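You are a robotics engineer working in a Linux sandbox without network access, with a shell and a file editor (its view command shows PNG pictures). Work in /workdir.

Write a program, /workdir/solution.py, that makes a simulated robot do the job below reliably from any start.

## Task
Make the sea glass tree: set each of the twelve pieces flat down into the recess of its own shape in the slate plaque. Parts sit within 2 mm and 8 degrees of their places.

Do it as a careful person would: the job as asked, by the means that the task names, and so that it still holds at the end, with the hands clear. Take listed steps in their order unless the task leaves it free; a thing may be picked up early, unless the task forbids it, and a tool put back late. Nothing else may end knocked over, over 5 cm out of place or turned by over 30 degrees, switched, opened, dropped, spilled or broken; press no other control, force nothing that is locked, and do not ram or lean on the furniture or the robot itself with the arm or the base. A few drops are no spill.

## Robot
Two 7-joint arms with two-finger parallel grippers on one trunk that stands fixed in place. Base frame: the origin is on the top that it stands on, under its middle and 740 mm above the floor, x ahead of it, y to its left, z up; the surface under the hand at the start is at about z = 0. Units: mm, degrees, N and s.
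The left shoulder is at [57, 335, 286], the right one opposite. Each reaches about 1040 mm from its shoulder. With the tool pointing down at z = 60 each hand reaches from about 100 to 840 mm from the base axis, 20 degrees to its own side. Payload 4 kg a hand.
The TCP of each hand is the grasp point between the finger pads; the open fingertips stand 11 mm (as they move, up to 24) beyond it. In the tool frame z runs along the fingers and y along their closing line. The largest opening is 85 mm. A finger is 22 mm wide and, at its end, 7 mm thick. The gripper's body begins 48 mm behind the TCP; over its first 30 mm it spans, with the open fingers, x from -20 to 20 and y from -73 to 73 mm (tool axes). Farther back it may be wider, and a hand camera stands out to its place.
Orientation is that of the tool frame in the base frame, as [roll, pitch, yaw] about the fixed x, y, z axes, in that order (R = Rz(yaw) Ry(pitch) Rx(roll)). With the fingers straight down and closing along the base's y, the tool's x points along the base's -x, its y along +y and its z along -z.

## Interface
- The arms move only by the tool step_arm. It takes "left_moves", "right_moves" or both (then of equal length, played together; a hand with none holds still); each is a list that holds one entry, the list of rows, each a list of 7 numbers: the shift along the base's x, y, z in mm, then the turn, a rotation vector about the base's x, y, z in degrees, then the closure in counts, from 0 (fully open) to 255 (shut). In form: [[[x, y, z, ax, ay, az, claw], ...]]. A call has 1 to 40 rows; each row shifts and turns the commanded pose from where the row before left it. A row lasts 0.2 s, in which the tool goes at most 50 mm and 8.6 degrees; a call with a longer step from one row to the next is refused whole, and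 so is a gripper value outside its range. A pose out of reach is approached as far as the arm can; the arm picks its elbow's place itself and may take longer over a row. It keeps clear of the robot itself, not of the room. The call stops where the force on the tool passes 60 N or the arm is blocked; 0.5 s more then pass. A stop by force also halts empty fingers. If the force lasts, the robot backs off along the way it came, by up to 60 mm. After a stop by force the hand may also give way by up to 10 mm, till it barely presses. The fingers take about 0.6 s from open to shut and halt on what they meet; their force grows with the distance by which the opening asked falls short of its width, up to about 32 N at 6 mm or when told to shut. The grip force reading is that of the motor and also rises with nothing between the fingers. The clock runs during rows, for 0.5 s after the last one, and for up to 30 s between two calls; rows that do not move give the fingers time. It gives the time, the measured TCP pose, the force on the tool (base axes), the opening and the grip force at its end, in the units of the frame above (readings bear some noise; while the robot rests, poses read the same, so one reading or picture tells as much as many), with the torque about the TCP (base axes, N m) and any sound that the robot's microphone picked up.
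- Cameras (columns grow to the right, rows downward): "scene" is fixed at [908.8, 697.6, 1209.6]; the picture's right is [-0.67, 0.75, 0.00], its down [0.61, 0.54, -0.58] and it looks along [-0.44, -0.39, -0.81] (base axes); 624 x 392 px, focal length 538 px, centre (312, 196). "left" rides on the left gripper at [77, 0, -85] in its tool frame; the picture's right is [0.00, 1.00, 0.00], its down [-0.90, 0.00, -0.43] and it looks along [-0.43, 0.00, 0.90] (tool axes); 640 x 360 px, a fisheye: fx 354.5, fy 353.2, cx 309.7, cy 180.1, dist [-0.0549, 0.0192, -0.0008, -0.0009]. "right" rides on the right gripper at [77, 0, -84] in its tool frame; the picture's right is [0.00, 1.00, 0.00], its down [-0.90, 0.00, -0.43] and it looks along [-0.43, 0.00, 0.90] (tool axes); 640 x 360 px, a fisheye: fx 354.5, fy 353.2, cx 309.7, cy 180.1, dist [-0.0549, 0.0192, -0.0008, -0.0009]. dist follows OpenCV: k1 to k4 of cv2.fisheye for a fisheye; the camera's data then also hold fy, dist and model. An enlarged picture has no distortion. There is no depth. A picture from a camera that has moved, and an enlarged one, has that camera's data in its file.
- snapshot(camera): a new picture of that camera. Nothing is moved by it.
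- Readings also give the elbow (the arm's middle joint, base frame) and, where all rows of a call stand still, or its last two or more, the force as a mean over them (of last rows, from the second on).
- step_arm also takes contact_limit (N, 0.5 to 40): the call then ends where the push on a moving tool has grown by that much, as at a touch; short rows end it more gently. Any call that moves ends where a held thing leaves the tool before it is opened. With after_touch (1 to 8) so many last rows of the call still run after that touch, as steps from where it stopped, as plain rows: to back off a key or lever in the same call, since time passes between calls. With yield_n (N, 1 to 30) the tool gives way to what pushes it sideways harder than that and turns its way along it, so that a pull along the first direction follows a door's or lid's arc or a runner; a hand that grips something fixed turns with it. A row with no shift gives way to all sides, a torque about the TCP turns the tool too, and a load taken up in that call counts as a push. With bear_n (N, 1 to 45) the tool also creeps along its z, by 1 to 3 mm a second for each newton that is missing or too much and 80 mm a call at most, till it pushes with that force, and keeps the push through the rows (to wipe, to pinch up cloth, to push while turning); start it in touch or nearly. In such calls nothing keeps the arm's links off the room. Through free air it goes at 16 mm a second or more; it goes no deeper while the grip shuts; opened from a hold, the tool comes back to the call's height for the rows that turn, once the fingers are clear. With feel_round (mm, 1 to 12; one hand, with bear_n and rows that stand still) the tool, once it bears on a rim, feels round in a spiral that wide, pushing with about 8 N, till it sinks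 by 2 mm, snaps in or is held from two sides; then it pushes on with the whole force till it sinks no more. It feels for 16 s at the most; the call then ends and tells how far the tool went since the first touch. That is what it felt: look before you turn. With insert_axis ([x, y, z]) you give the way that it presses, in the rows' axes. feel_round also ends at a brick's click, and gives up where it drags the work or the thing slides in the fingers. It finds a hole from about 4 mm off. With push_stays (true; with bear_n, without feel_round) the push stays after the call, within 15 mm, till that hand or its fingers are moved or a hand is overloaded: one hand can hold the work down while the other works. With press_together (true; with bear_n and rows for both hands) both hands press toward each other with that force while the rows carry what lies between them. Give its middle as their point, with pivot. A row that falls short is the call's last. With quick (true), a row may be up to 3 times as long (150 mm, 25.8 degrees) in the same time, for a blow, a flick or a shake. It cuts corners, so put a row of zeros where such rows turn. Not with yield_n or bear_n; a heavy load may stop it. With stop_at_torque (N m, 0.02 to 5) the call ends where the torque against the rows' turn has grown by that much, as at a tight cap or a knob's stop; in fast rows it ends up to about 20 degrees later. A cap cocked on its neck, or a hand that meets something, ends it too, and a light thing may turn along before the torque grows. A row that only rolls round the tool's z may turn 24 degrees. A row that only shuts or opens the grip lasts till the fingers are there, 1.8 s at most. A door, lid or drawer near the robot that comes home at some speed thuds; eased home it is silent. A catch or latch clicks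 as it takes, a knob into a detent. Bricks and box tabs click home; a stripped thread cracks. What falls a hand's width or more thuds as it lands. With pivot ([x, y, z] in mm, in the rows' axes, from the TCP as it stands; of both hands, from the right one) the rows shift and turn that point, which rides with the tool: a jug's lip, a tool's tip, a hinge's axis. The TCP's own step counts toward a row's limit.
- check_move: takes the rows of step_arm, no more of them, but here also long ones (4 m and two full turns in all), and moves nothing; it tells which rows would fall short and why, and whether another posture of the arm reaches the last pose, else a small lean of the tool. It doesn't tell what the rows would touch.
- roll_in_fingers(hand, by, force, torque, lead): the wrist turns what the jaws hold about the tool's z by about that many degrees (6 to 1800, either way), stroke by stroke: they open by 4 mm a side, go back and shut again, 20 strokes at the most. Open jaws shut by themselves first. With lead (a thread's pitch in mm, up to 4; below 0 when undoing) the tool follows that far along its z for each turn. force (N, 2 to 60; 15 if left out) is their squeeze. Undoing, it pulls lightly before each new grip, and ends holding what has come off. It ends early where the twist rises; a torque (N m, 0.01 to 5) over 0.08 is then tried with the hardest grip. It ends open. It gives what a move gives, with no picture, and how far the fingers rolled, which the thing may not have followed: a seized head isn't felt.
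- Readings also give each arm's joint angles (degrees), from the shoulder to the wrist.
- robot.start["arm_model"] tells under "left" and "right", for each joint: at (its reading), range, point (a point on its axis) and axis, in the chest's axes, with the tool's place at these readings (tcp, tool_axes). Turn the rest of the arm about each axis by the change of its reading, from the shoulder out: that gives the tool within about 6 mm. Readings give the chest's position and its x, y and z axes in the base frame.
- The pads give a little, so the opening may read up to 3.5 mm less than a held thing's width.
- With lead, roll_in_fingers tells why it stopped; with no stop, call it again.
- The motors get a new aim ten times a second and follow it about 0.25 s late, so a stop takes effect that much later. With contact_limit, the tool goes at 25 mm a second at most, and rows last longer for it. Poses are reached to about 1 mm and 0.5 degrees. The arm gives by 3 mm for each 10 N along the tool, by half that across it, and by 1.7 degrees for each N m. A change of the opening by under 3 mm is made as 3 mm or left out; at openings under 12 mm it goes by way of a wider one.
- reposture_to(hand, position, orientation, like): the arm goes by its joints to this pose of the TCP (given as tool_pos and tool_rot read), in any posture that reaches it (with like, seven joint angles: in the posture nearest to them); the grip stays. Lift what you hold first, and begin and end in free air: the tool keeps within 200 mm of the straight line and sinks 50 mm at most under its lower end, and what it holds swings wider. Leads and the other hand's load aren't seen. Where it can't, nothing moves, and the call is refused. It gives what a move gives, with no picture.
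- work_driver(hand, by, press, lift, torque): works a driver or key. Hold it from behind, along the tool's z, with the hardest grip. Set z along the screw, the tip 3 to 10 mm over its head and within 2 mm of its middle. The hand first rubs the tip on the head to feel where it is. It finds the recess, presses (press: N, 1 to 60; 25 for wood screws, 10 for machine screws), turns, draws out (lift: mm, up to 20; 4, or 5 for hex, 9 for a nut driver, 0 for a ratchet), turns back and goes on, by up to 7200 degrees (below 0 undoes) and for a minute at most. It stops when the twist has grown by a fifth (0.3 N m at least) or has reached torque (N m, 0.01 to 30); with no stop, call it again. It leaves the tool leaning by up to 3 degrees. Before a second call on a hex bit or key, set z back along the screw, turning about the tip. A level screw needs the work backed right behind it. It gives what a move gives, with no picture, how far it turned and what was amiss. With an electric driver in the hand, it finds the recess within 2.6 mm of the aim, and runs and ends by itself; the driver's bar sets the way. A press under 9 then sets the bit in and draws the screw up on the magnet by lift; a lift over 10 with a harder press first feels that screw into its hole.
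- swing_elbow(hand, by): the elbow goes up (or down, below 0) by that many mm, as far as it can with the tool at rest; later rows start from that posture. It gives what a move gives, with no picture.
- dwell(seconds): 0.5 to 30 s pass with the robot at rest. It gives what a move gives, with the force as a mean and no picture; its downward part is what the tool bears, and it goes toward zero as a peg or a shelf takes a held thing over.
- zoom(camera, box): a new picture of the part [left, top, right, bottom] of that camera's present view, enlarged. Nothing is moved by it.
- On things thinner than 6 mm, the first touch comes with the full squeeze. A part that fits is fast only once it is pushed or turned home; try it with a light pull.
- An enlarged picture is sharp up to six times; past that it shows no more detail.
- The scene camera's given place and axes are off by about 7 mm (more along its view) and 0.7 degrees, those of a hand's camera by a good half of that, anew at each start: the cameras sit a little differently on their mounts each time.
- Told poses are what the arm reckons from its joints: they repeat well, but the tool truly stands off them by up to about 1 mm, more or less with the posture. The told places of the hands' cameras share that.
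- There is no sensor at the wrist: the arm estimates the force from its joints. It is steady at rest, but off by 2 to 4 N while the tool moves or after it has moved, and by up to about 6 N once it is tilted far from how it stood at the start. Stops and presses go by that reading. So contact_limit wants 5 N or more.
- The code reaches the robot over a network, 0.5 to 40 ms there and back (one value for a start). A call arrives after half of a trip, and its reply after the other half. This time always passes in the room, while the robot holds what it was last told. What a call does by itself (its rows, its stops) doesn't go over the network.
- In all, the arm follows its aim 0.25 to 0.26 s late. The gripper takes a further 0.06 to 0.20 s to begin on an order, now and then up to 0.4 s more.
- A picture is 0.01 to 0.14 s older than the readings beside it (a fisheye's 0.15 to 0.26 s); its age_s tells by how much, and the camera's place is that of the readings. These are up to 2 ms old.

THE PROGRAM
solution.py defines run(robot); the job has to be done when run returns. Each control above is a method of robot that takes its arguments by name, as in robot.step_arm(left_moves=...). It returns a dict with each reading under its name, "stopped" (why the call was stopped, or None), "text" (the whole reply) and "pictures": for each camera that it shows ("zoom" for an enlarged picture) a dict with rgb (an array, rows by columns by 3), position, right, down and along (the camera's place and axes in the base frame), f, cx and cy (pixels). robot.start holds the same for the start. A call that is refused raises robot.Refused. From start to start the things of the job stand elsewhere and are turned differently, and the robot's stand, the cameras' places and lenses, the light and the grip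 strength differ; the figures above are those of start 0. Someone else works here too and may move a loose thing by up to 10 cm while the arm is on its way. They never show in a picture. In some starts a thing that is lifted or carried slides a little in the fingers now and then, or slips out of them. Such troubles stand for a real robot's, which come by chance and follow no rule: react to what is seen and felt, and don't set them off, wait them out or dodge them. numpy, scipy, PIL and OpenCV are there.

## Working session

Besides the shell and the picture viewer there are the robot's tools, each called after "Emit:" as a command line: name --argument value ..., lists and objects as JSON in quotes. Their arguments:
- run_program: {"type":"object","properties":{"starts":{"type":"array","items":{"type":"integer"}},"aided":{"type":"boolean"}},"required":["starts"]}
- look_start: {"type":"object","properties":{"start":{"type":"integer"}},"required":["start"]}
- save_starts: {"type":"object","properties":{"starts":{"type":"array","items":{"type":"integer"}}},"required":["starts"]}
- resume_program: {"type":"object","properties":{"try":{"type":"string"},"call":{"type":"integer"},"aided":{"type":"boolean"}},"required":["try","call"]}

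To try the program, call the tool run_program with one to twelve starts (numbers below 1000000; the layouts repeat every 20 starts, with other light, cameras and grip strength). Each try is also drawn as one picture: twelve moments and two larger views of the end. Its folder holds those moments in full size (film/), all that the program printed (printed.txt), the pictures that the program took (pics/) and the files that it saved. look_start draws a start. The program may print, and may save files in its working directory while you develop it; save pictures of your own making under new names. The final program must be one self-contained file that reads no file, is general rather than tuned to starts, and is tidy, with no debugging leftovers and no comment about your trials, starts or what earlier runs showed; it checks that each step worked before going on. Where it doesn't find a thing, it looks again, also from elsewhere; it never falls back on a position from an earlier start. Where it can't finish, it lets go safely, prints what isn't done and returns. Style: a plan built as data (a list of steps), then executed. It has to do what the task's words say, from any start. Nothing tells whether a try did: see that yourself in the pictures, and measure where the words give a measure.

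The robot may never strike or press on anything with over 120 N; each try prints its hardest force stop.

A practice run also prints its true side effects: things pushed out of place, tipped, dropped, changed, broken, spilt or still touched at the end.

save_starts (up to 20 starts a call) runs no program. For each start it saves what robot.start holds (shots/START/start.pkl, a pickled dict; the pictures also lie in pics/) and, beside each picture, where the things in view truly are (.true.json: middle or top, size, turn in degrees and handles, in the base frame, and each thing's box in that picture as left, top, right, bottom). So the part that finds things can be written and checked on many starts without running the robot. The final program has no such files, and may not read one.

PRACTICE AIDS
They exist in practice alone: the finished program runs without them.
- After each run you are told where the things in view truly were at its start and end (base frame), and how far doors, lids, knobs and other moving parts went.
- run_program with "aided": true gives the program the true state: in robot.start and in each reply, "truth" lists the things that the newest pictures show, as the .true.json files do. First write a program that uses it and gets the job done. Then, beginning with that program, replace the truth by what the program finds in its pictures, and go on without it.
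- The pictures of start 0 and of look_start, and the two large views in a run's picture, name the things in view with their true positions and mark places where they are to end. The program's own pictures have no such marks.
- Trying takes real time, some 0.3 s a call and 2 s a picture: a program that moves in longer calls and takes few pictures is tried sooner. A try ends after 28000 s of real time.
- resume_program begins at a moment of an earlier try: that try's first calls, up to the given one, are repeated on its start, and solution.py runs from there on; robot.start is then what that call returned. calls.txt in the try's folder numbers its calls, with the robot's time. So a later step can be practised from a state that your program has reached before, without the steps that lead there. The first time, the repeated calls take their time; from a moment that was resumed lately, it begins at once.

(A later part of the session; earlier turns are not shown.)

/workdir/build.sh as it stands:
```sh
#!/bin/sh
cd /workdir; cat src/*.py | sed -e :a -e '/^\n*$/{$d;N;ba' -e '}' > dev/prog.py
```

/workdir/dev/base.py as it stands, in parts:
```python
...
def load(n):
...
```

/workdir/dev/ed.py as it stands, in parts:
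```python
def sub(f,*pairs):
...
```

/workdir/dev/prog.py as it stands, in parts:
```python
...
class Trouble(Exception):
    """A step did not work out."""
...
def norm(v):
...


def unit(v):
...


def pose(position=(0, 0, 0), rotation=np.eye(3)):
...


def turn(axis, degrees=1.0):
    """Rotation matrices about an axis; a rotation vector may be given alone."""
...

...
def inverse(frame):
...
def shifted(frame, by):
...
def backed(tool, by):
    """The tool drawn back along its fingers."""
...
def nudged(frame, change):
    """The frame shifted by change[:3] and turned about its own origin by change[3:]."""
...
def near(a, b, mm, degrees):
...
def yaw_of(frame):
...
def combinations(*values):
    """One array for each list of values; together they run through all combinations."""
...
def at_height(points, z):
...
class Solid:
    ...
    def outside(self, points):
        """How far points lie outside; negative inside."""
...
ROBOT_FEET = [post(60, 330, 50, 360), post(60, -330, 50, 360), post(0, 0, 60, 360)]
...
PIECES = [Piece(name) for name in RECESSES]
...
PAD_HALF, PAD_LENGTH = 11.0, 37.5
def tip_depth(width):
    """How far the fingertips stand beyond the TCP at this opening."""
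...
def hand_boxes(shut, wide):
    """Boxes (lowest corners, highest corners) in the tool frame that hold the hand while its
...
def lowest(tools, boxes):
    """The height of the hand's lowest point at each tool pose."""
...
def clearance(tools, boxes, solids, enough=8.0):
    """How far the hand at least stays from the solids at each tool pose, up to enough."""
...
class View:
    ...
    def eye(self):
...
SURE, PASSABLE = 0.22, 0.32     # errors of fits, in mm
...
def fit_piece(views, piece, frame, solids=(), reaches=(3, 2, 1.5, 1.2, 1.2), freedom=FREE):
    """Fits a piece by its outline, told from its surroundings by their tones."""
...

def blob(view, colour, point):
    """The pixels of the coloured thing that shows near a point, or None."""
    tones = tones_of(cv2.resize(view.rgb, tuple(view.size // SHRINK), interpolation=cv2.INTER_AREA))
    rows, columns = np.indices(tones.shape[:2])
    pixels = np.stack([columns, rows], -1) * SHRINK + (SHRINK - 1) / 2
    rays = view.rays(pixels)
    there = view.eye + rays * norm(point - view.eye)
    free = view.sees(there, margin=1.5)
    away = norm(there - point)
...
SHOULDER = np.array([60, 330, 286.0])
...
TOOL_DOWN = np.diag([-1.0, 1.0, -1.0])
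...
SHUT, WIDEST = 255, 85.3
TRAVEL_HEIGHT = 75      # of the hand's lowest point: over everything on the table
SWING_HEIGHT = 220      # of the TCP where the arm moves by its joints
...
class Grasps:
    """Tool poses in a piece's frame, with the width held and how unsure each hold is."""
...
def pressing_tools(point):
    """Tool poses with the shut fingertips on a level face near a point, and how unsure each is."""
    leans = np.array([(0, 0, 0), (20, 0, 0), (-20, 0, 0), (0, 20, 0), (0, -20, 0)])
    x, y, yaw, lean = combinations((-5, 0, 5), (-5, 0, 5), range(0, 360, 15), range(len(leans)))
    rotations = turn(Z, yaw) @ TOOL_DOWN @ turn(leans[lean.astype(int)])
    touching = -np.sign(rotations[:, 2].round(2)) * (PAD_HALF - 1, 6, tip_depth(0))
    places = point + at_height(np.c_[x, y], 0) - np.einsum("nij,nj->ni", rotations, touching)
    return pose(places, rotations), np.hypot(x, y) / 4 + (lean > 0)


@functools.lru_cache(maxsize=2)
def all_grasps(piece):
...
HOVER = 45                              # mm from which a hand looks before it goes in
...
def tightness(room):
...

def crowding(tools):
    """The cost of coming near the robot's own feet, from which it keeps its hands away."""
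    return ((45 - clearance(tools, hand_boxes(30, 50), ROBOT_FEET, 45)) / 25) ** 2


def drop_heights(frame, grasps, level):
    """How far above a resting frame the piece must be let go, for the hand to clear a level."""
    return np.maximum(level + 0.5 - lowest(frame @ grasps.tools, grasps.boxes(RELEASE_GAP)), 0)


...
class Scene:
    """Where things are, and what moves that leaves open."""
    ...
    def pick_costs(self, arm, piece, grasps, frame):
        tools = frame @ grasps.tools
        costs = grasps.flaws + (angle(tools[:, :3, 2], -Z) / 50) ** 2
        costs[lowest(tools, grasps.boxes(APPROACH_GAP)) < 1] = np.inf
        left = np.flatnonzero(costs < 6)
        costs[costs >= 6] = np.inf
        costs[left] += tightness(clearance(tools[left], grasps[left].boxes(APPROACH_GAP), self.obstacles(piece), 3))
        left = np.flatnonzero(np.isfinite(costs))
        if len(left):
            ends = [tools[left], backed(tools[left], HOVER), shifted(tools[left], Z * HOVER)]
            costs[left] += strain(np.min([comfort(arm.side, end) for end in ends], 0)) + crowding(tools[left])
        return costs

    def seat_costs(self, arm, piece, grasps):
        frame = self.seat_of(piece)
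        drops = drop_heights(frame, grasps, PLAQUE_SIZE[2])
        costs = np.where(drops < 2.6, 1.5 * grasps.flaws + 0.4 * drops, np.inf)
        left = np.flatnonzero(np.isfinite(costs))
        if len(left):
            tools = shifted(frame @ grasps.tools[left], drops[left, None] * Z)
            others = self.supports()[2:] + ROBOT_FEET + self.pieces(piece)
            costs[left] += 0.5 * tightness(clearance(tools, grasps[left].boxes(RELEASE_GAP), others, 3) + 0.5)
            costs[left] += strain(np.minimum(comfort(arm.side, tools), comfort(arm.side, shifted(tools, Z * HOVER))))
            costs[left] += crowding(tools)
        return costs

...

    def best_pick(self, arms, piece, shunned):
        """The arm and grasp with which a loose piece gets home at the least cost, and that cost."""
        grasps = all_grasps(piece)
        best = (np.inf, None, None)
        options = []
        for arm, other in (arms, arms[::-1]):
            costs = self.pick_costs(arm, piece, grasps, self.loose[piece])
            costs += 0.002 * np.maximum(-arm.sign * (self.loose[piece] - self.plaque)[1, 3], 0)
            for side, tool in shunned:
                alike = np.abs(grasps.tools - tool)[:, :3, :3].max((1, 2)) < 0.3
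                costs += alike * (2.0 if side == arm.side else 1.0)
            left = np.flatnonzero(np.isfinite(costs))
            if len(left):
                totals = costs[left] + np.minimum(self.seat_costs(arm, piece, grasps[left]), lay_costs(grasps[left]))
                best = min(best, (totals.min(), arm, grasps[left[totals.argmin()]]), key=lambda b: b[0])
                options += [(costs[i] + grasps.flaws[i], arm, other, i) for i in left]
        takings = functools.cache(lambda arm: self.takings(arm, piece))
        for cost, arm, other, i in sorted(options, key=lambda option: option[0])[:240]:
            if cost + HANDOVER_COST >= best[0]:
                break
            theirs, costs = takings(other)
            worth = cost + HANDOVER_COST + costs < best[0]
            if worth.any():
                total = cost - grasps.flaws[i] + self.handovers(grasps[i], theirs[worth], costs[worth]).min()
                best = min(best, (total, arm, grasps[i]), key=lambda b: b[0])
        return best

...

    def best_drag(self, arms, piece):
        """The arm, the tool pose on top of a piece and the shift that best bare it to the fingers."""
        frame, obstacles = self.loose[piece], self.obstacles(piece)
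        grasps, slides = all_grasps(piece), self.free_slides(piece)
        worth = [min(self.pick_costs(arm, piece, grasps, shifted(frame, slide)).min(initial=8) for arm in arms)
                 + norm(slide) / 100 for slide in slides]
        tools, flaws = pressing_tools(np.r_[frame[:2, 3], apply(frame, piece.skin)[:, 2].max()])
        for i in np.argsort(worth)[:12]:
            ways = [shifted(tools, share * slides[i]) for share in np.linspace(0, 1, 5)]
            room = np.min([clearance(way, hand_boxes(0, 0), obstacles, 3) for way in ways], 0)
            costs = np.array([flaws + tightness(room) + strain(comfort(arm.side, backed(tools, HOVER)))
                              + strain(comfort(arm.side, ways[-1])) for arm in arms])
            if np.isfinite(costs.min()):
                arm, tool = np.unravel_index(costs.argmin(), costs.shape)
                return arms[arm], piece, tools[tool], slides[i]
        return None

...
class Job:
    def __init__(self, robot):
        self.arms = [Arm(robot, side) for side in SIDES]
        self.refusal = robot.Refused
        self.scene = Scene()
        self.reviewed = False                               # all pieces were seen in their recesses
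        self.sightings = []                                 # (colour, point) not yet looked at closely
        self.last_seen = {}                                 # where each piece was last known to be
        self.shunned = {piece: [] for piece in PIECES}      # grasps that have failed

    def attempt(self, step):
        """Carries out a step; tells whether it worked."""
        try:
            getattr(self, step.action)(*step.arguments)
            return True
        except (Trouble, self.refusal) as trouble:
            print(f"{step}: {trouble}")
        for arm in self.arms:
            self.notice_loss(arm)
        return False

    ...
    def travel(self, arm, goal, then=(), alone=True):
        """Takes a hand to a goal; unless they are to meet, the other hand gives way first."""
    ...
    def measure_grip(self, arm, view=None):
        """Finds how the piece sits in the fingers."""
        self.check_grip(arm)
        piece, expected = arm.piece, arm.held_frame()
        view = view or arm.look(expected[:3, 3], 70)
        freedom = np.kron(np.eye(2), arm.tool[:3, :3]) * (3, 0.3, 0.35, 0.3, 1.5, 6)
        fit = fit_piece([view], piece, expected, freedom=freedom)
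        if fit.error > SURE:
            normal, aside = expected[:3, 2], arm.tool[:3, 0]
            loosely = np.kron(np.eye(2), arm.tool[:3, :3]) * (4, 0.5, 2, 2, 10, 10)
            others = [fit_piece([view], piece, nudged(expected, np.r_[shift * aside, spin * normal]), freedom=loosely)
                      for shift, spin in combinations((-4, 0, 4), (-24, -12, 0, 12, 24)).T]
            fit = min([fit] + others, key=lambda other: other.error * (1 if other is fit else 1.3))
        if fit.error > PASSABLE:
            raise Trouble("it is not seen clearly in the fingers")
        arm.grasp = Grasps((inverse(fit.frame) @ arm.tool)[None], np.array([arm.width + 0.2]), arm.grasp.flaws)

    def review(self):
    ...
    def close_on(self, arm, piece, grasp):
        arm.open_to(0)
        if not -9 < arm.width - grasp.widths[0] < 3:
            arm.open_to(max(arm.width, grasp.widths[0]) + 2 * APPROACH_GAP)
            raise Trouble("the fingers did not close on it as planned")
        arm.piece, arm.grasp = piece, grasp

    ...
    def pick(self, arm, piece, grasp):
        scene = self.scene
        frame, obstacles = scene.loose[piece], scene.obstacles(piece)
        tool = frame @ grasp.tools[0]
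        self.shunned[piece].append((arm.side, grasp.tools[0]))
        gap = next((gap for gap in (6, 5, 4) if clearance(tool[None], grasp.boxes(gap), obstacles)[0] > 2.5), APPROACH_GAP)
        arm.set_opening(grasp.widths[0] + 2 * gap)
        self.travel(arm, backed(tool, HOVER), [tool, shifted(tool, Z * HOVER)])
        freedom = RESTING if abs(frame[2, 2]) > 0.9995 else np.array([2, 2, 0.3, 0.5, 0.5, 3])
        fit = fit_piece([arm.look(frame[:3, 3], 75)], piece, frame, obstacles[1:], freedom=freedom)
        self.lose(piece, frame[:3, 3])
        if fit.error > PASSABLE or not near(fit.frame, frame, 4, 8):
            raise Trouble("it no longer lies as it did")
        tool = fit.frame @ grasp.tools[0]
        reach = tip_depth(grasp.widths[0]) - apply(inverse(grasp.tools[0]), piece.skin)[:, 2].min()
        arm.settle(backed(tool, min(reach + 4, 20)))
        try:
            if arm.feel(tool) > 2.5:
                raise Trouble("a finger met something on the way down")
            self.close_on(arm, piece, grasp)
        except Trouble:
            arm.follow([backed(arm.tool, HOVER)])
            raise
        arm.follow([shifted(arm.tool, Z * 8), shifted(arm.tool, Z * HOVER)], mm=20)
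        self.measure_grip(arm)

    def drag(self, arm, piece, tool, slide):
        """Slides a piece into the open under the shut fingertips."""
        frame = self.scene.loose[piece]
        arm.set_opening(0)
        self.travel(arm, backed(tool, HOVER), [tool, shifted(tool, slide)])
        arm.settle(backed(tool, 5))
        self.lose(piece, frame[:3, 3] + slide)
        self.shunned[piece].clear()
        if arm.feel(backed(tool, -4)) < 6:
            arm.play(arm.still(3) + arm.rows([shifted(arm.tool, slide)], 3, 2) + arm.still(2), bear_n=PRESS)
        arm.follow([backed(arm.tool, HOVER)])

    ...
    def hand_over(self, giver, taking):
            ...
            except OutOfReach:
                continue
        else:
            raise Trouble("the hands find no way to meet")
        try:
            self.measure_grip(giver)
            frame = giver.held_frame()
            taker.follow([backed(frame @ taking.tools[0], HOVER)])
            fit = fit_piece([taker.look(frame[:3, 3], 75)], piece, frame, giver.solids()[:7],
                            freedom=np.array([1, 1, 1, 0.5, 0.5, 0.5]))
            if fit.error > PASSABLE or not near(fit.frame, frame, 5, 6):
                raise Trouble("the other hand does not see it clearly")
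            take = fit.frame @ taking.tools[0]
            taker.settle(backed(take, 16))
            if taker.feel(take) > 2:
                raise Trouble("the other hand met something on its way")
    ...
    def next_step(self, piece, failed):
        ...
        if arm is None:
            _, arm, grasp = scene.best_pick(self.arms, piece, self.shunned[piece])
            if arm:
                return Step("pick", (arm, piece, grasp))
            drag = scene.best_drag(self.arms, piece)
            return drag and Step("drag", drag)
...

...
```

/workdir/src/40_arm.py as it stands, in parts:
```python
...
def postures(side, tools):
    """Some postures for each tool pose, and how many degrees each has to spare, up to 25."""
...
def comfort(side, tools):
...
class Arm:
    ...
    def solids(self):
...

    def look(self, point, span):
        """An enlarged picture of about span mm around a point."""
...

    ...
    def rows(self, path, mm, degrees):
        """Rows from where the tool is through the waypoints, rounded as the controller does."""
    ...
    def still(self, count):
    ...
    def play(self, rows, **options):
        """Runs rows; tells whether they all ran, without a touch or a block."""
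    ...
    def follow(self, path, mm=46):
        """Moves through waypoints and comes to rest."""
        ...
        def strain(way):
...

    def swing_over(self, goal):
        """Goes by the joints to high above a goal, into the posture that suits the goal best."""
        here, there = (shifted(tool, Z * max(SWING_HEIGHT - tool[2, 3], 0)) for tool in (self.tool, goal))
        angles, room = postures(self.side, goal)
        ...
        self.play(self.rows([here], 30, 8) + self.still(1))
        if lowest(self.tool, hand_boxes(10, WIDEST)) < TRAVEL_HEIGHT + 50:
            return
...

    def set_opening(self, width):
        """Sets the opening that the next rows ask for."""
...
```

```bash
cd /workdir && ls; ls dev; cat dev/tracer.py; cat dev/tq.sh; ls -d tries/* 2>/dev/null | tail -20
```

```text
build.sh
dev
pics
runs
shots
solution.py
src
start0
tr.py
tr2.py
__pycache__
base.py
cal.pkl
data.py
devsol.py
e1.py
e2.py
e3.py
e4.py
e5.py
e6.py
e7.py
ed.py
edges.pkl
fits.pkl
fv.py
lay.py
model_plaque.py
plaque.pkl
prog.py
t_blob.py
t_cal.py
t_drag.py
t_fit.py
t_flat.py
t_plan.py
t_post.py
t_rec.py
t_rep.py
t_shape.py
t_shape2.py
t_sv.py
t_sv2.py
t_v.py
t_wrong.py
tq.sh
tracer.py
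tv.py
util.py
w1.txt
w2.txt
"""Dev harness: traces steps, fits and calls into files of the run folder."""
import sys,time,pickle,traceback
sys.path.insert(0,'/workdir/dev')
import numpy as np, prog
from prog import *
from util import tp
np.set_printoptions(precision=1,suppress=True,linewidth=200)
def install(robot,plan=None):
    out=open('trace.txt','w',buffering=1); S=dict(n=0,t=0,pic=0,truth=robot.start.get('truth'),depth=0); fits=[]; calls=[]; t0=time.time()
    def log(*a): print(f"[{S['n']} t{S['t']:.0f}]",' '*S['depth'],*a,file=out)
    class Spy:
        start=robot.start; Refused=robot.Refused
        def __getattr__(s,n):
            def f(**k):
                S['n']+=1
                try: r=getattr(robot,n)(**k)
                except robot.Refused as e:
                    log('REFUSED',n,str(e)[:150]); calls.append(('refused',k,{})); raise
                S['t']=r.get('t',S['t']); S['last']=r
                if r.get('truth'): S['truth']=r['truth']
                if n=='zoom': S['pic']=S['n']
                if r.get('stopped'): log('STOP',r['stopped'][:90] if isinstance(r['stopped'],str) else r['stopped'])
                if n=='check_move' and 'fall short' in r['text']: log('check:',r['text'][:170].replace('\n',' '))
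                if n=='reposture_to': log('reposture',k['hand'])
                if r.get('sound') or r.get('sounds'): log('SOUND',r.get('sound') or r.get('sounds'))
                calls.append((n,k,{a:b for a,b in r.items() if a not in('pictures','truth')})); return r
            return f
    V=prog.View.__init__
    def vinit(s,*a,**k): V(s,*a,**k); s.n=S['pic']
    prog.View.__init__=vinit
    def vs(views): return [(v.n,v.camera,v.focal,v.centre,v.screens) for v in views]
    def who(p): return f"#{PIECES.index(p)}"
    def fr(f): return f"{f[:3,3]} yaw{yaw_of(f):.0f} tilt{angle(f[:3,2],Z):.0f}"
    R=prog.recognise; FP=prog.fit_piece; FQ=prog.fit_plaque
    def rec(views,pieces,point,supports,solids):
        S['in']=1; F=R(views,pieces,point,supports,solids); S['in']=0
        fits.append(dict(kind='rec',views=vs(views),pieces=[PIECES.index(p) for p in pieces],point=point,supports=supports,solids=solids,res=[(PIECES.index(f.piece),f.frame,f.error) for f in F]))
        oth=[round(float(g.doubt),2) for g in F[1:] if g.piece is not F[0].piece or not near(g.frame,F[0].frame,3,12)]
        log(f'rec{len(fits)-1}',pieces[0].colour,len(views),*( [who(F[0].piece),fr(F[0].frame),f'err{F[0].error:.2f} d{F[0].doubt:.2f}',oth[:2]] if F else ['none',point])); return F
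    def fp(views,piece,frame,solids=(),**k):
        f=FP(views,piece,frame,solids,**k)
        if not S.get('in'):
            fits.append(dict(kind='fit',views=vs(views),piece=PIECES.index(piece),frame=frame,solids=solids,k=k,res=f.frame,err=f.error,by=sys._getframe(1).f_code.co_name))
            if S.get('lastpic')!=views[0].n or f.error<.2: log(f'fit{len(fits)-1}',fits[-1]['by'],who(piece),f'err{f.error:.2f} seen{f.seen:.1f}',difference(frame,f.frame))
            S['lastpic']=views[0].n
        return f
    def fq(views,frame,empty,seated=(),solids=(),**k):
        f=FQ(views,frame,empty,seated,solids,**k)
        fits.append(dict(kind='plq',views=vs(views),empty=[PIECES.index(p) for p in empty],frame=frame,solids=solids,k=k,res=f.frame,err=f.error))
        if 'freedom' in k or len(views)>1: log(f'plq{len(fits)-1} err{f.error:.2f} seen{f.seen:.2f}',difference(frame,f.frame))
        return f
    prog.recognise,prog.fit_piece,prog.fit_plaque=rec,fp,fq
    def wrap(cls,name,after=None,before=True):
        g=getattr(cls,name)
        def f(s,*a,**k):
            def d(x):
                if isinstance(x,Arm): return x.side
                if isinstance(x,Piece): return who(x)
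                if isinstance(x,np.ndarray) and x.ndim==2: return fr(x)
                if isinstance(x,Grasps): return f"grasp(w{x.widths[0]:.0f} flaw{x.flaws[0]:.1f} appr{x.tools[0,:3,2]} at{x.tools[0,:3,3]})"
                return '' if isinstance(x,View) else str(x)[:40]
            if before: log(name.upper(),*map(d,a))
            S['depth']+=1
            try: r=g(s,*a,**k)
            except Trouble as e: log('TROUBLE',name,e); raise
            finally: S['depth']-=1
            if after: after(s,r,*a)
            return r
        setattr(cls,name,f)
    for n in ('pick','seat','lay_down','hand_over','find','drag','review','lower','relocate'):
        if hasattr(Job,n): wrap(Job,n)
    wrap(Job,'survey',lambda s,r:log('plaque',fr(s.scene.plaque),[fr(b) for b in s.scene.boards],[difference(np.eye(4),a.correction) for a in s.arms]))
    wrap(Job,'identify',lambda s,r,*a:pickle.dump((s.scene.plaque,s.scene.boards,{PIECES.index(p):f for p,f in s.scene.loose.items()}),open(f"scene{S['n']}.pkl",'wb')),False)
    wrap(Job,'close_on',lambda s,r,a,p,g:log(f'closed {a.width:.1f} vs {g.widths[0]:.1f}'),False)
    wrap(Scene,'best_pick',lambda s,r,*a:log(f'plan cost {r[0]:.1f}'),False)
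    wrap(Arm,'feel',lambda s,r,g,*a:log(f'feel left {r:.1f}',difference(g,s.tool),'F',np.array(S['last'][s.side+'_contact_force'])),False)
    wrap(Arm,'settle',lambda s,r,g:near(s.tool,g,.6,.5) or log('settle',difference(g,s.tool)),False)
    def finish():
        pickle.dump(fits,open('fits.pkl','wb')); pickle.dump(calls,open('calls.pkl','wb'))
        if S['truth']:
            tr=robot.snapshot(camera='scene')['truth']; pl=[flat_pose(*t['centre'][:2],0,t['yaw']) for t in tr if 'plaque' in t['name']][0]; bad=[]; P=tp(tr); worst=[0,0]
            for k,p in enumerate(PIECES):
                if k not in P: bad.append((k,'unseen')); continue
                t=P[k]; f=pl@p.seat; c=apply(f,[[*(p.outline.min(0)+p.outline.max(0))/2,0]])[0]; d=norm((c-t['centre'])[:2]); a=abs((yaw_of(f)-t['yaw']+180)%360-180)
                if d>2.3 or a>6 or t['tilt']>2 or t['centre'][2]>18.5: bad.append((k,t['centre'],t['yaw'],t['tilt']))
                else: worst=np.maximum(worst,(d,a))
            log('TRUTH',bad,worst); print('TRUTH bad',bad,worst)
        print(f"calls {S['n']} sim {S['t']:.0f}s real {time.time()-t0:.0f}s")
    return Spy(),finish,log
def run(robot):
    spy,finish,log=install(robot)
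    try: prog.run(spy)
    except Exception: log(traceback.format_exc()); print('CRASH',traceback.format_exc()[-300:])
    finish()
#!/bin/sh
python3 /workdir/dev/tv.py "$@" | sed -E 's/( x)+/ x/g; s/REFUSED reposture_to it found no way there; nothing moved/NOWAY/g; s/ the force on the tool changed by as/touch/g' | grep -v -E '^#[0-9]+@[0-9]+ [LR]pick(\([0-9.]+\))? (hand_over |lay_down [LR]pick(\([0-9.]+\))? )?seat( review)?$' | cut -c1-${W:-420}
```

```bash
cd /workdir && ls runs | tail -12; grep -n "PICK" runs/016_start1/trace.txt | tail -8 | cut -c1-200; grep -n "STOP" runs/016_start1/trace.txt | grep -v "changed by" | head -8 | cut -c1-250
```

```text
011_start19
011_start8
012_start8
013_start8
014_start8
015_start8
016_start1
016_start10
016_start2
016_start4
016_start5
016_start9
125:[383 t590]  PICK left #7 grasp(w25 flaw0.1 appr[ 0.  0. -1.] at[-3.5  3.7 23.6])
136:[404 t622]  PICK left #6 grasp(w33 flaw0.1 appr[ 0.  0. -1.] at[-0.7 -1.9 23. ])
149:[425 t653]  PICK right #8 grasp(w29 flaw1.1 appr[-0.7 -0.7 -0. ] at[20.9 16.8  7. ])
164:[497 t784]  PICK right #8 grasp(w30 flaw0.7 appr[0.  0.7 0.7] at[ -0.5 -11.4 -21.4])
735:[1151 t891]  PICK left #10 grasp(w30 flaw0.3 appr[0.3 0.  1. ] at[ -7.1   3.2 -23.4])
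752:[1189 t952]  PICK right #4 grasp(w46 flaw1.6 appr[ 0. -0.  1.] at[ -0.5  -2.  -20. ])
777:[1246 t1056]  PICK right #2 grasp(w12 flaw0.8 appr[-0. -1.  0.] at[ 8.  27.8  0. ])
811:[1337 t1155]  PICK left #8 grasp(w31 flaw1.2 appr[0.2 0.5 0.9] at[ -3.6 -10.7 -21.8])
33:[181 t280]   STOP stopped in row 8 (right hand): the held thing left the tool; the commanded pose is now the
153:[436 t671]   STOP stopped in row 5 (right hand): the held thing left the tool; the commanded pose is now the
```

```bash
cd /workdir && sed -n 149,185p runs/016_start1/trace.txt | cut -c1-260; python3 - <<'E'
import pickle,numpy as np
c=pickle.load(open('runs/016_start1/calls.pkl','rb'))
for i in range(497,512):
    n,k,r=c[i]
    print(i+1,n,(np.sum(np.array(k.get('right_moves',[[[0]*7]]))[0][:,:6],0).round(1)),r.get('right_tool_pos'),r.get('right_tool_rot'),r.get('right_joint angles'),(r.get('stopped') or '')[:80], r.get('text','')[:200] if n=='check_move' else '')
E
```

```text
[425 t653]  PICK right #8 grasp(w29 flaw1.1 appr[-0.7 -0.7 -0. ] at[20.9 16.8  7. ])
[430 t663]   fit76 pick #8 err0.08 seen0.6 [ 0.4 -0.3  0.1 -0.  -0.  -0.3]
[434 t668]   feel left 1.1 [ 0.3 -0.6  1.1  0.1  0.4  0.4] F [-1.4 -1.8  1.8]
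[435 t670]   closed 21.2 vs 29.2
[436 t671]   STOP stopped in row 5 (right hand): the held thing left the tool; the commanded pose is now the
[436 t671]   TROUBLE pick the right arm stopped short
[436 t671]  FIND #8
[446 t692]   rec77 white 3 #8 [ 142.2 -336.     6.4] yaw-108 tilt0 err0.49 d0.49 [0.5, 0.52]
[449 t698]   rec78 white 4 #8 [ 143.5 -335.6    6.6] yaw-106 tilt0 err0.51 d0.51 [0.53, 0.56]
[449 t698]   SURVEY
[476 t736]    RELOCATE [267. -45.   0.] yaw90 tilt0
[485 t754]     plq79 err0.37 seen1.00 [ 1.8 -0.2  0.   0.   0.  -0.1]
[485 t754]   plaque [268.9 -45.2   0. ] yaw90 tilt0 ['[279.7 210.3  -0. ] yaw90 tilt0', '[ 274.5 -271.8   -0. ] yaw90 tilt0'] [array([-0.3,  1.7,  2. , -0. , -0. , -0.2]), array([-1.4, -1. , -4.8,  0.2,  0.1,  0.4])]
[497 t784]    rec80 white 3 #8 [ 128.9 -331.8    6.6] yaw-107 tilt180 err0.10 d0.10 [0.37, 0.37]
[497 t784]  plan cost 11.6
[497 t784]  PICK right #8 grasp(w30 flaw0.7 appr[0.  0.7 0.7] at[ -0.5 -11.4 -21.4])
[500 t788]   fit81 pick #8 err0.09 seen1.0 [ 0.1  0.2  0.2 -0.  -0.   0.3]
[502 t792]   feel left 0.2 [ 0.4  0.3 -0.   0.4  0.1  0.3] F [-0.6 -1.2  1. ]
[503 t794]   closed 30.0 vs 29.7
[504 t795]   TROUBLE pick the right arm stopped short
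[504 t795]  HAND_OVER right grasp(w27 flaw0.2 appr[ 0.  0. -1.] at[-2.4  1.  23.5])
[505 t795]   check: right hand would fall short: row 1, 2, 3, 4, 5, 6, 7, 8, 9, 10 (row 1: the arm would meet the robot's body; short by 64.0 mm and 0.0 degrees; another posture of the arm r
[506 t795]   check: right hand would fall short: row 1, 2, 5, 6, 7 (row 1: the arm would meet the robot's body; short by 64.0 mm and 0.0 degrees; another posture of the arm reaches the last 
[507 t795]   check: right hand would fall short: row 1, 2 (row 1: the arm would meet the robot's body; short by 64.0 mm and 0.0 degrees; another posture of the arm reaches the last pose)
[508 t795]   check: right hand would fall short: row 1, 2, 5, 6, 7, 8, 9, 10, 11, 12, 13 (row 1: the arm would meet the robot's body; short by 64.0 mm and 0.0 degrees; another posture of the
[510 t796]   check: right hand would fall short: row 1, 2, 3, 4, 5, 6, 7, 8, 9, 10 (row 1: the arm would meet the robot's body; short by 64.0 mm and 0.0 degrees; another posture of the arm r
[511 t796]   check: right hand would fall short: row 1, 2, 5, 6, 7 (row 1: the arm would meet the robot's body; short by 64.0 mm and 0.0 degrees; another posture of the arm reaches the last 
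[512 t796]   check: right hand would fall short: row 1, 2 (row 1: the arm would meet the robot's body; short by 64.0 mm and 0.0 degrees; another posture of the arm reaches the last pose)
[513 t796]   check: right hand would fall short: row 1, 2, 5, 6, 7, 8, 9, 10, 11, 12, 13 (row 1: the arm would meet the robot's body; short by 64.0 mm and 0.0 degrees; another posture of the
[515 t797]   check: right hand would fall short: row 1, 2, 3, 4, 5, 6, 7, 8, 9, 10 (row 1: the arm would meet the robot's body; short by 64.0 mm and 0.0 degrees; another posture of the arm r
[516 t797]   check: right hand would fall short: row 1, 2, 5, 6, 7 (row 1: the arm would meet the robot's body; short by 64.0 mm and 0.0 degrees; another posture of the arm reaches the last 
[517 t797]   check: right hand would fall short: row 1, 2 (row 1: the arm would meet the robot's body; short by 64.0 mm and 0.0 degrees; another posture of the arm reaches the last pose)
[518 t797]   check: right hand would fall short: row 1, 2, 5, 6, 7, 8, 9, 10, 11, 12, 13 (row 1: the arm would meet the robot's body; short by 64.0 mm and 0.0 degrees; another posture of the
[519 t797]   check: right hand would fall short: row 1, 2, 3, 4, 5, 6, 7, 8, 9, 10 (row 1: the arm would meet the robot's body; short by 64.0 mm and 0.0 degrees; another posture of the arm r
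[520 t797]   check: right hand would fall short: row 1, 2, 5, 6, 7 (row 1: the arm would meet the robot's body; short by 64.0 mm and 0.0 degrees; another posture of the arm reaches the last 
[521 t797]   check: right hand would fall short: row 1, 2 (row 1: the arm would meet the robot's body; short by 64.0 mm and 0.0 degrees; another posture of the arm reaches the last pose)
[522 t797]   check: right hand would fall short: row 1, 2, 5, 6, 7, 8, 9, 10, 11, 12, 13 (row 1: the arm would meet the robot's body; short by 64.0 mm and 0.0 degrees; another posture of the
498 check_move [ 21.1 -94.  -46.2  37.5  24.5 -49.8] None None None  every row is in reach
499 step_arm [  51.6 -103.1  -59.4   37.5   24.5  -49.8] [171.2, -343.4, 60.2] [-179.7, -45.1, 163.3] [-26.2, 45.5, -17.5, 128.6, 8.7, 53.0, 163.9]  
500 zoom [0 0 0 0 0 0] None None None  
501 step_arm [-18.4   5.3 -18.8   0.2  -0.2   0.1] [152.6, -338.1, 41.3] [-179.8, -45.0, 163.3] [-29.9, 49.9, -22.5, 131.9, 14.9, 47.5, 156.3]  
502 step_arm [-12.4   3.7 -13.1   0.1  -0.    0.2] [140.6, -334.1, 28.2] [179.5, -45.2, 164.3] [-29.0, 52.4, -21.6, 133.8, 16.5, 43.3, 155.5]  
503 step_arm [0. 0. 0. 0. 0. 0.] [140.7, -334.1, 28.3] [179.6, -45.2, 164.3] [-29.0, 52.4, -21.6, 133.8, 16.5, 43.3, 155.5]  
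504 step_arm [ 0.  0. 45.  0.  0.  0.] [140.7, -334.1, 37.1] [179.5, -45.1, 164.3] [-29.6, 50.8, -22.5, 134.0, 15.9, 44.8, 155.7]  
505 check_move [ 328.1  151.7  143.6  -26.3  142.6 -166.3] None None None  right hand would fall short: row 1, 2, 3, 4, 5, 6, 7, 8, 9, 10 (row 1: the arm would meet the robot's body; short by 64.0 mm and 0.0 degrees; another posture of the arm reaches the last pose)
506 check_move [ 328.1  151.7  143.6   98.3 -109.1   17.1] None None None  right hand would fall short: row 1, 2, 5, 6, 7 (row 1: the arm would meet the robot's body; short by 64.0 mm and 0.0 degrees; another posture of the arm reaches the last pose)
507 check_move [ 328.1  151.7  143.6   13.5   24.5 -215.1] None None None  right hand would fall short: row 1, 2 (row 1: the arm would meet the robot's body; short by 64.0 mm and 0.0 degrees; another posture of the arm reaches the last pose)
508 check_move [328.1 151.7 143.6 142.7 -13.5 109.2] None None None  right hand would fall short: row 1, 2, 5, 6, 7, 8, 9, 10, 11, 12, 13 (row 1: the arm would meet the robot's body; short by 64.0 mm and 0.0 degrees; another posture of the arm reaches the last pose)
509 step_arm [  0.    0.  182.9   0.    0.    0. ] [140.6, -334.1, 37.0] [179.5, -45.2, 164.3] [-29.6, 50.9, -22.4, 134.0, 15.9, 44.7, 155.7]  
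510 check_move [ 328.2  151.7  143.7  -26.5  142.6 -166.2] None None None  right hand would fall short: row 1, 2, 3, 4, 5, 6, 7, 8, 9, 10 (row 1: the arm would meet the robot's body; short by 64.0 mm and 0.0 degrees; another posture of the arm reaches the last pose)
511 check_move [ 328.2  151.7  143.7   98.3 -109.2   17. ] None None None  right hand would fall short: row 1, 2, 5, 6, 7 (row 1: the arm would meet the robot's body; short by 64.0 mm and 0.0 degrees; another posture of the arm reaches the last pose)
512 check_move [ 328.2  151.7  143.7   13.4   24.4 -215.1] None None None  right hand would fall short: row 1, 2 (row 1: the arm would meet the robot's body; short by 64.0 mm and 0.0 degrees; another posture of the arm reaches the last pose)
```

```bash
cd /workdir && grep -h "closed" runs/01[016]_start*/trace.txt | awk '{print $(NF-2)-$NF}' | sort -n | awk '{printf "%.1f ",$1} END{print ""}'; grep -n -B12 -A3 "does not see it clearly" runs/016_start4/trace.txt | head -48 | cut -c1-170; grep -h "measure_grip\|<listcomp>" runs/01[016]_start*/trace.txt | grep -o "err[0-9.]*" | sort | uniq -c | awk '{printf "%s:%s ",$2,$1}'
```

```text
-8.0 -0.7 -0.6 -0.6 -0.5 -0.5 -0.5 -0.5 -0.5 -0.5 -0.4 -0.4 -0.4 -0.4 -0.4 -0.4 -0.4 -0.4 -0.4 -0.4 -0.4 -0.4 -0.4 -0.4 -0.4 -0.4 -0.4 -0.4 -0.4 -0.4 -0.4 -0.4 -0.4 -0.4 -0.4 -0.4 -0.4 -0.4 -0.4 -0.4 -0.4 -0.4 -0.4 -0.3 -0.3 -0.3 -0.3 -0.2 -0.2 -0.1 -0.1 -0.1 -0.1 -0.1 -0.1 -0.1 -0.1 -0.1 0.0 0.0 0.0 0.0 0.0 0.0 0.0 0.0 0.0 0.0 0.0 0.0 0.0 0.0 0.1 0.1 0.1 0.1 0.1 0.1 0.1 0.1 0.1 0.1 0.1 0.1 0.1 0.1 0.1 0.1 0.1 0.1 0.1 0.1 0.2 0.2 0.2 0.2 0.2 0.2 0.2 0.2 0.2 0.2 0.2 0.2 0.2 0.2 0.2 0.2 0.2 0.2 0.2 0.2 0.2 0.2 0.2 0.2 0.2 0.2 0.2 0.2 0.2 0.2 0.2 0.2 0.2 0.2 0.2 0.2 0.3 0.3 0.3 0.3 0.3 0.3 0.3 0.3 0.3 0.3 0.3 0.3 0.3 0.3 0.3 0.3 0.3 0.3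 0.3 0.3 0.3 0.3 0.3 0.3 0.3 0.3 0.3 0.3 0.3 0.3 0.3 0.3 0.3 0.3 0.3 0.3 0.3 0.3 0.3 0.3 0.3 0.3 0.3 0.3 0.3 0.4 0.4 0.4 0.4 0.4 0.4 0.4 0.4 0.4 0.4 0.4 0.4 0.4 0.5 0.5 0.5 0.5 0.5 0.5 0.5 0.5 0.5 0.6 0.6 0.6 0.6 0.6 0.6 0.6 0.6 0.6 0.6 0.6 0.6 0.6 0.6 0.6 0.6 0.6 0.7 0.7 0.7 0.7 0.8 
151-[369 t545]   fit81 pick #1 err0.26 seen1.0 [-0.4 -0.   0.1 -0.  -0.1 -0.1]
152-[372 t548]   settle [ 0.4 -0.5 -0.1  0.  -0.1  0.1]
153-[373 t550]   feel left 0.6 [-0.9  0.4  0.8  0.1 -0.1  0.1] F [1.9 0.8 2. ]
154-[374 t552]   closed 12.8 vs 12.5
155-[376 t553]   fit82 measure_grip #1 err0.15 seen0.4 [ 1.5 -0.1 -0.2 -0.1 -0.1 -0.4]
156-[376 t553]  HAND_OVER right grasp(w36 flaw0.1 appr[ 0.  0. -1.] at[ 4.5 -2.3 22.7])
157-[381 t563]   fit83 measure_grip #1 err0.23 seen0.5 [-0.5  0.3 -0.2 -0.8 -1.3  1.5]
158-[381 t563]   fit90 measure_grip #1 err0.15 seen0.5 [-1.   0.   0.6  1.7  5.8  3.6]
159-[381 t563]   fit91 measure_grip #1 err0.16 seen0.5 [-0.5  0.1 -0.1 -1.6 -3.5  0.6]
160-[381 t563]   fit92 measure_grip #1 err0.18 seen0.5 [-0.7  1.2 -2.9  1.8  6.1  3.6]
161-[381 t563]   fit94 measure_grip #1 err0.15 seen0.5 [ 2.  -1.4  2.1  4.3 15.1  7. ]
162-[383 t565]   fit99 hand_over #1 err0.59 seen0.8 [-0.6  0.5  0.4  0.1  0.1 -0. ]
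163:[384 t566]   TROUBLE hand_over the other hand does not see it clearly
164-[384 t566]  HAND_OVER right grasp(w40 flaw0.9 appr[ 0.  0. -1.] at[ -0.2 -10.   22.2])
165-[391 t575]   fit100 measure_grip #1 err0.13 seen0.5 [-0.2  0.   0.   0.2  0.4 -1. ]
166-[393 t576]   fit101 hand_over #1 err0.48 seen0.8 [ 0.4  0.1  1.1 -0.  -0.1  0. ]
167:[394 t578]   TROUBLE hand_over the other hand does not see it clearly
168-[394 t578]  HAND_OVER right grasp(w40 flaw0.9 appr[ 0.  0. -1.] at[ -0.2 -10.   22.2])
169-[401 t587]   fit102 measure_grip #1 err0.15 seen0.5 [ 0.1 -0.1  0.  -0.1 -0.1  0.9]
170-[403 t588]   fit103 hand_over #1 err0.56 seen0.8 [ 1.6 -0.5 -1.9  0.   0.1 -0. ]
171:[404 t590]   TROUBLE hand_over the other hand does not see it clearly
172-[404 t590]  HAND_OVER right grasp(w40 flaw0.9 appr[ 0.  0. -1.] at[ -0.2 -10.   22.2])
173-[411 t598]   fit104 measure_grip #1 err0.14 seen0.5 [-0.2  0.1 -0.   0.  -0.  -0.2]
174-[413 t600]   fit105 hand_over #1 err0.56 seen0.8 [ 1.4 -0.6 -1.7 -0.  -0.1 -0. ]
175:[414 t601]   TROUBLE hand_over the other hand does not see it clearly
176-[414 t601]  LAY_DOWN right
177-[419 t609]    STOP stopped in row 5 (right hand): the force on the tool changed by as much as was asked; the 
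178-[419 t609]   feel left 7.9 [-0.3  0.2  7.9 -0.  -0.3  0.1] F [-0.3  1.9 -0.5]
err0.03:6 err0.04:11 err0.05:39 err0.06:38 err0.07:60 err0.08:56 err0.09:32 err0.10:42 err0.11:28 err0.12:26 err0.13:18 err0.14:13 err0.15:16 err0.16:11 err0.17:4 err0.18:2 err0.19:3 err0.20:6 err0.21:2 err0.23:2 err0.27:1 
```

```bash
cd /workdir/dev && cat > /tmp/e.py <<'E'
from ed import sub
sub('30', '''def blob(view, colour, point):''', '''def fit_held(view, piece, expected, tool, freedom):
    """Fits a piece in the fingers, with this freedom in the tool's axes; where that does not
    convince, the ways in which it may have slid are tried too."""
    axes = np.kron(np.eye(2), tool[:3, :3])
    fit = fit_piece([view], piece, expected, freedom=axes * freedom)
    if fit.error < SURE:
        return fit
    slid = [nudged(expected, np.r_[shift * tool[:3, 0], spin * expected[:3, 2]])
            for shift, spin in combinations((-4, 0, 4), (-24, -12, 0, 12, 24)).T]
    loosely = axes * np.maximum(freedom, (4, 0.5, 2, 2, 10, 10))
    other = min((fit_piece([view], piece, frame, freedom=loosely) for frame in slid),
                key=lambda other: other.error)
    return other if other.error < 0.6 * fit.error else fit


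def blob(view, colour, point):''')
sub('40', '''    def swing_over(self, goal):''', '''    def rise(self, by):
        """Goes straight up; where the robot's own body is in the way, outward as well."""
        start, place = self.tool, self.tool[:3, 3]
        foot = min(ROBOT_FEET, key=lambda foot: foot.outside(place))
        for aside in (0, 30, 70):
            goal = shifted(start, by * Z + aside * unit((place - foot.middle) * (1, 1, 0)))
            if not self.play(self.rows([goal], 20, 8.4) + self.still(3)) or near(self.tool, goal, 6, 3):
                return

    def swing_over(self, goal):''',
('''        here, there = (shifted(tool, Z * max(SWING''', '''        if lowest(self.tool, hand_boxes(10, WIDEST)) < TRAVEL_HEIGHT + 50:'''),
'''        there = shifted(goal, Z * max(SWING_HEIGHT - goal[2, 3], 0))
        angles, room = postures(self.side, goal)
        if room.max() < 0 or comfort(self.side, there) < 0:
            return
        self.rise(max(SWING_HEIGHT - self.tool[2, 3], 0))
''')
sub('50', ('''    leans = np.array([(0, 0, 0), (20, 0, 0)''','''@functools.lru_cache'''),
'''    x, y, yaw, lean, about = combinations((-5, 0, 5), (-5, 0, 5), range(0, 360, 15),
                                          (-40, -20, 0, 20, 40), (0, 1))
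    rotations = turn(Z, yaw) @ TOOL_DOWN @ turn(np.eye(3)[about.astype(int)], lean)
    touching = -np.sign(rotations[:, 2].round(2)) * (PAD_HALF - 1, 6, tip_depth(0))
    places = point + at_height(np.c_[x, y], 0) - np.einsum("nij,nj->ni", rotations, touching)
    return pose(places, rotations), np.hypot(x, y) / 4 + np.abs(lean) / 20


''')
sub('60', ('''def crowding(tools):''','''def drop_heights'''), '''def crowding(arm, tools):
    """The cost of coming near the robot's own feet, most of all that of the other arm."""
    room = clearance(tools, hand_boxes(30, 50), ROBOT_FEET, 45)
    across = norm(tools[:, :2, 3] - SHOULDER[:2] * (1, -arm.sign))
    return ((45 - room) / 25) ** 2 + np.maximum(220 - across, 0) / 30


def repetition(arm, tools, tried):
    """The cost of tool poses in a piece's frame for being like some (arm, pose) tried before."""
    costs = np.zeros(len(tools))
    for other, tool in tried:
        alike = np.maximum(1 - np.abs(tools - tool)[:, :3, :3].max((1, 2)) / 0.7, 0)
        costs += alike * (3.0 if other is arm else 1.5)
    return costs


''',
'''+ crowding(tools[left])''','''+ crowding(arm, tools[left])''',
'''costs[left] += crowding(tools)''','''costs[left] += crowding(arm, tools)''',
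'''def best_pick(self, arms, piece, shunned):''','''def best_pick(self, arms, piece, tried):''',
('''            for side, tool in shunned:''','''            left = np.flatnonzero(np.isfinite(costs))
            if len(left):
                totals'''),'''            costs += repetition(arm, grasps.tools, tried)
''',
'''def best_drag(self, arms, piece):''','''def best_drag(self, arms, piece, tried):''',
('''        for i in np.argsort(worth)[:12]:''','''            if np.isfinite(costs.min()):'''),
'''        flaws = [flaws + crowding(arm, tools) + repetition(arm, inverse(frame) @ tools, tried)
                 + strain(comfort(arm.side, backed(tools, HOVER))) for arm in arms]
        for i in np.argsort(worth)[:12]:
            ways = [shifted(tools, share * slides[i]) for share in np.linspace(0, 1, 5)]
            room = np.min([clearance(way, hand_boxes(0, 0), obstacles, 3) for way in ways], 0)
            costs = np.add(flaws, [strain(comfort(arm.side, ways[-1])) for arm in arms]) + tightness(room)
''')
sub('70', '''        self.shunned = {piece: [] for piece in PIECES}      # grasps that have failed''',
'''        self.tried = {piece: [] for piece in PIECES}        # (arm, tool pose) each was gone for with''',
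'''        self.refusal = robot.Refused
''','''        self.failures = (Trouble, robot.Refused, ValueError, IndexError, cv2.error)
''',
'''        except (Trouble, self.refusal) as trouble:''','''        except self.failures as trouble:''',
('''        freedom = np.kron(np.eye(2), arm.tool[:3, :3]) * (3, 0.3''','''        if fit.error > PASSABLE:
            raise Trouble("it is not seen clearly in the fingers")'''),
'''        fit = fit_held(view, piece, expected, arm.tool, (3, 0.3, 0.35, 0.3, 1.5, 6))
''',
'''        arm.grasp = Grasps((inverse(fit.frame) @ arm.tool)[None], np.array([arm.width + 0.2]), arm.grasp.flaws)
''','''        arm.note_grip(fit.frame)
''',
'''if not -9 < arm.width - grasp.widths[0] < 3:''','''if not -3 < arm.width - grasp.widths[0] < 2.5:''',
'''        self.shunned[piece].append((arm.side, grasp.tools[0]))''','''        self.tried[piece].append((arm, grasp.tools[0]))''',
'''        arm.follow([shifted(arm.tool, Z * 8), shifted(arm.tool, Z * HOVER)], mm=20)
''','''        arm.rise(HOVER)
''',
'''        arm.set_opening(0)
        self.travel(''','''        self.tried[piece].append((arm, inverse(frame) @ tool))
        arm.set_opening(0)
        self.travel(''',
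'''        self.shunned[piece].clear()
''','',
'''self.arms, piece, self.shunned[piece])''','''self.arms, piece, self.tried[piece])''',
'''scene.best_drag(self.arms, piece)''','''scene.best_drag(self.arms, piece, self.tried[piece])''',
('''            fit = fit_piece([taker.look(frame[:3, 3], 75)]''','''            take = fit.frame @ taking.tools[0]'''),
'''            view = taker.look(frame[:3, 3], 75)
            view.screens += giver.solids()[:7]
            fit = fit_held(view, piece, frame, giver.tool, (1.5, 1, 1.5, 0.5, 2, 0.5))
            if fit.error > PASSABLE:
                raise Trouble("the other hand does not see it clearly")
            if not near(fit.frame, frame, 5, 5):
                giver.note_grip(fit.frame)
                raise Trouble("it has shifted in the fingers")
''')
sub('40','''    def look(self, point, span):''','''    def note_grip(self, frame):
        """Notes that the held piece is in this frame."""
        self.grasp = Grasps((inverse(frame) @ self.tool)[None], np.array([self.width + 0.2]), self.grasp.flaws)

    def look(self, point, span):''')
E
cat ed.py; python3 /tmp/e.py 2>&1 || PYTHONPATH=. python3 /tmp/e.py; ../build.sh; cat t_drag.py | head -40
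```

```text
def sub(f,*pairs):
    f='/workdir/src/'+[n for n in __import__('os').listdir('/workdir/src') if n.startswith(f)][0]
    s=open(f).read()
    for a,b in zip(pairs[::2],pairs[1::2]):
        if isinstance(a,tuple):
            i=s.index(a[0]); j=s.index(a[1],i+1) if a[1] else len(s); s=s[:i]+b+s[j:]
        else:
            assert s.count(a)==1,(s.count(a),a); s=s.replace(a,b)
    open(f,'w').write(s)
Traceback (most recent call last):
  File "/tmp/e.py", line 1, in <module>
    from ed import sub
ModuleNotFoundError: No module named 'ed'
from lay import *
ims=[]
for s,k in ((0,10),(8,5),(15,2),(19,2)):
    sc,P=scene(s); sc.table=np.ones(GRID.shape[:2],bool); p=PIECES[k]
    if s==19: del sc.loose[PIECES[4]]
    t=time.time(); print(s,len(sc.free_slides(p)),time.time()-t); r=sc.best_drag(arms,p); print(r and (r[0].side,r[2][:3,3]-sc.loose[p][:3,3],r[2][:3,2],r[3]),time.time()-t)
    if r:
        sc.loose[p]=shifted(sc.loose[p],r[3]); c,a,g=sc.best_pick(arms,p,[]); print('  then',c,g and g.flaws)
```

```bash
cd /workdir/dev && ls ../runs/016_start9/*.pkl; cat > t_drag.py <<'E'
from lay import *
import pickle,glob
f=sorted(glob.glob('../runs/016_start9/scene*.pkl'))[0]
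pl,bo,lo=pickle.load(open(f,'rb'))
sc=Scene(); sc.plaque,sc.boards=pl,bo; sc.loose={PIECES[k]:v for k,v in lo.items() if k==3}; sc.table=np.ones(GRID.shape[:2],bool)
p=PIECES[3]; print(sc.loose[p].round(2), bo[0][:3,3],bo[1][:3,3],yaw_of(bo[1]))
tried=[]
print(sc.best_pick(arms,p,[]))
for i in range(4):
    t=time.time(); r=sc.best_drag(arms,p,tried); print(r and (r[0].side,r[2][:3,3],r[2][:3,2],r[2][:3,0],r[3]),time.time()-t)
    tried.append((r[0],inverse(sc.loose[p])@r[2]))
E
python3 t_drag.py; grep -n "DRAG\|rec.*white" ../runs/016_start9/trace.txt | head -8 | cut -c1-200
```

```text
../runs/016_start9/calls.pkl
../runs/016_start9/fits.pkl
../runs/016_start9/scene170.pkl
../runs/016_start9/scene355.pkl
[[   0.97    0.05   -0.22  168.68]
 [  -0.22   -0.01   -0.97 -341.3 ]
 [  -0.05    1.      0.     10.03]
 [   0.      0.      0.      1.  ]] [280.74 259.65   0.  ] [ 279.85 -247.82    0.  ] 85.08651427583816
(inf, None, None)
('right', array([ 176.48, -343.39,   49.91]), array([-0.62,  0.17, -0.77]), array([ 0.74, -0.2 , -0.64]), array([  6.01, -10.39,   0.  ])) 6.440999507904053
('right', array([ 179.44, -344.19,   47.34]), array([-0.62,  0.17, -0.77]), array([-0.26, -0.97,  0.  ]), array([  6.01, -10.39,   0.  ])) 5.772208213806152
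('right', array([ 179.44, -344.19,   47.34]), array([-0.62,  0.17, -0.77]), array([0.26, 0.97, 0.  ]), array([  6.01, -10.39,   0.  ])) 5.9594573974609375
('right', array([ 175.67, -337.26,   49.91]), array([-0.56, -0.32, -0.77]), array([ 0.66,  0.38, -0.64]), array([  6.01, -10.39,   0.  ])) 5.735272169113159
22:[152 t259]   rec25 white 3 #8 [ 220.5 -303.9   24.3] yaw-55 tilt0 err0.08 d0.08 [0.33, 0.34]
23:[161 t269]   rec26 white 3 #3 [ 168.7 -341.3   10. ] yaw-13 tilt90 err0.13 d0.13 [0.36, 0.51]
148:[433 t711]  DRAG left #3 [ 168.7 -341.3   49.2] yaw-105 tilt180 [ 20.8 -12.    0. ]
159:[443 t725]  DRAG left #3 [ 168.7 -341.3   49.2] yaw-105 tilt180 [ 20.8 -12.    0. ]
173:[456 t735]  DRAG left #3 [ 168.7 -341.3   49.2] yaw-105 tilt180 [ 20.8 -12.    0. ]
187:[469 t744]  DRAG left #3 [ 168.7 -341.3   49.2] yaw-105 tilt180 [ 20.8 -12.    0. ]
201:[482 t753]  DRAG right #5 [310.7 159.4  44.5] yaw180 tilt180 [-4.2 -4.2  0. ]
211:[512 t817]  DRAG right #5 [310.6 160.1  44.5] yaw180 tilt180 [ 0. -6.  0.]
```

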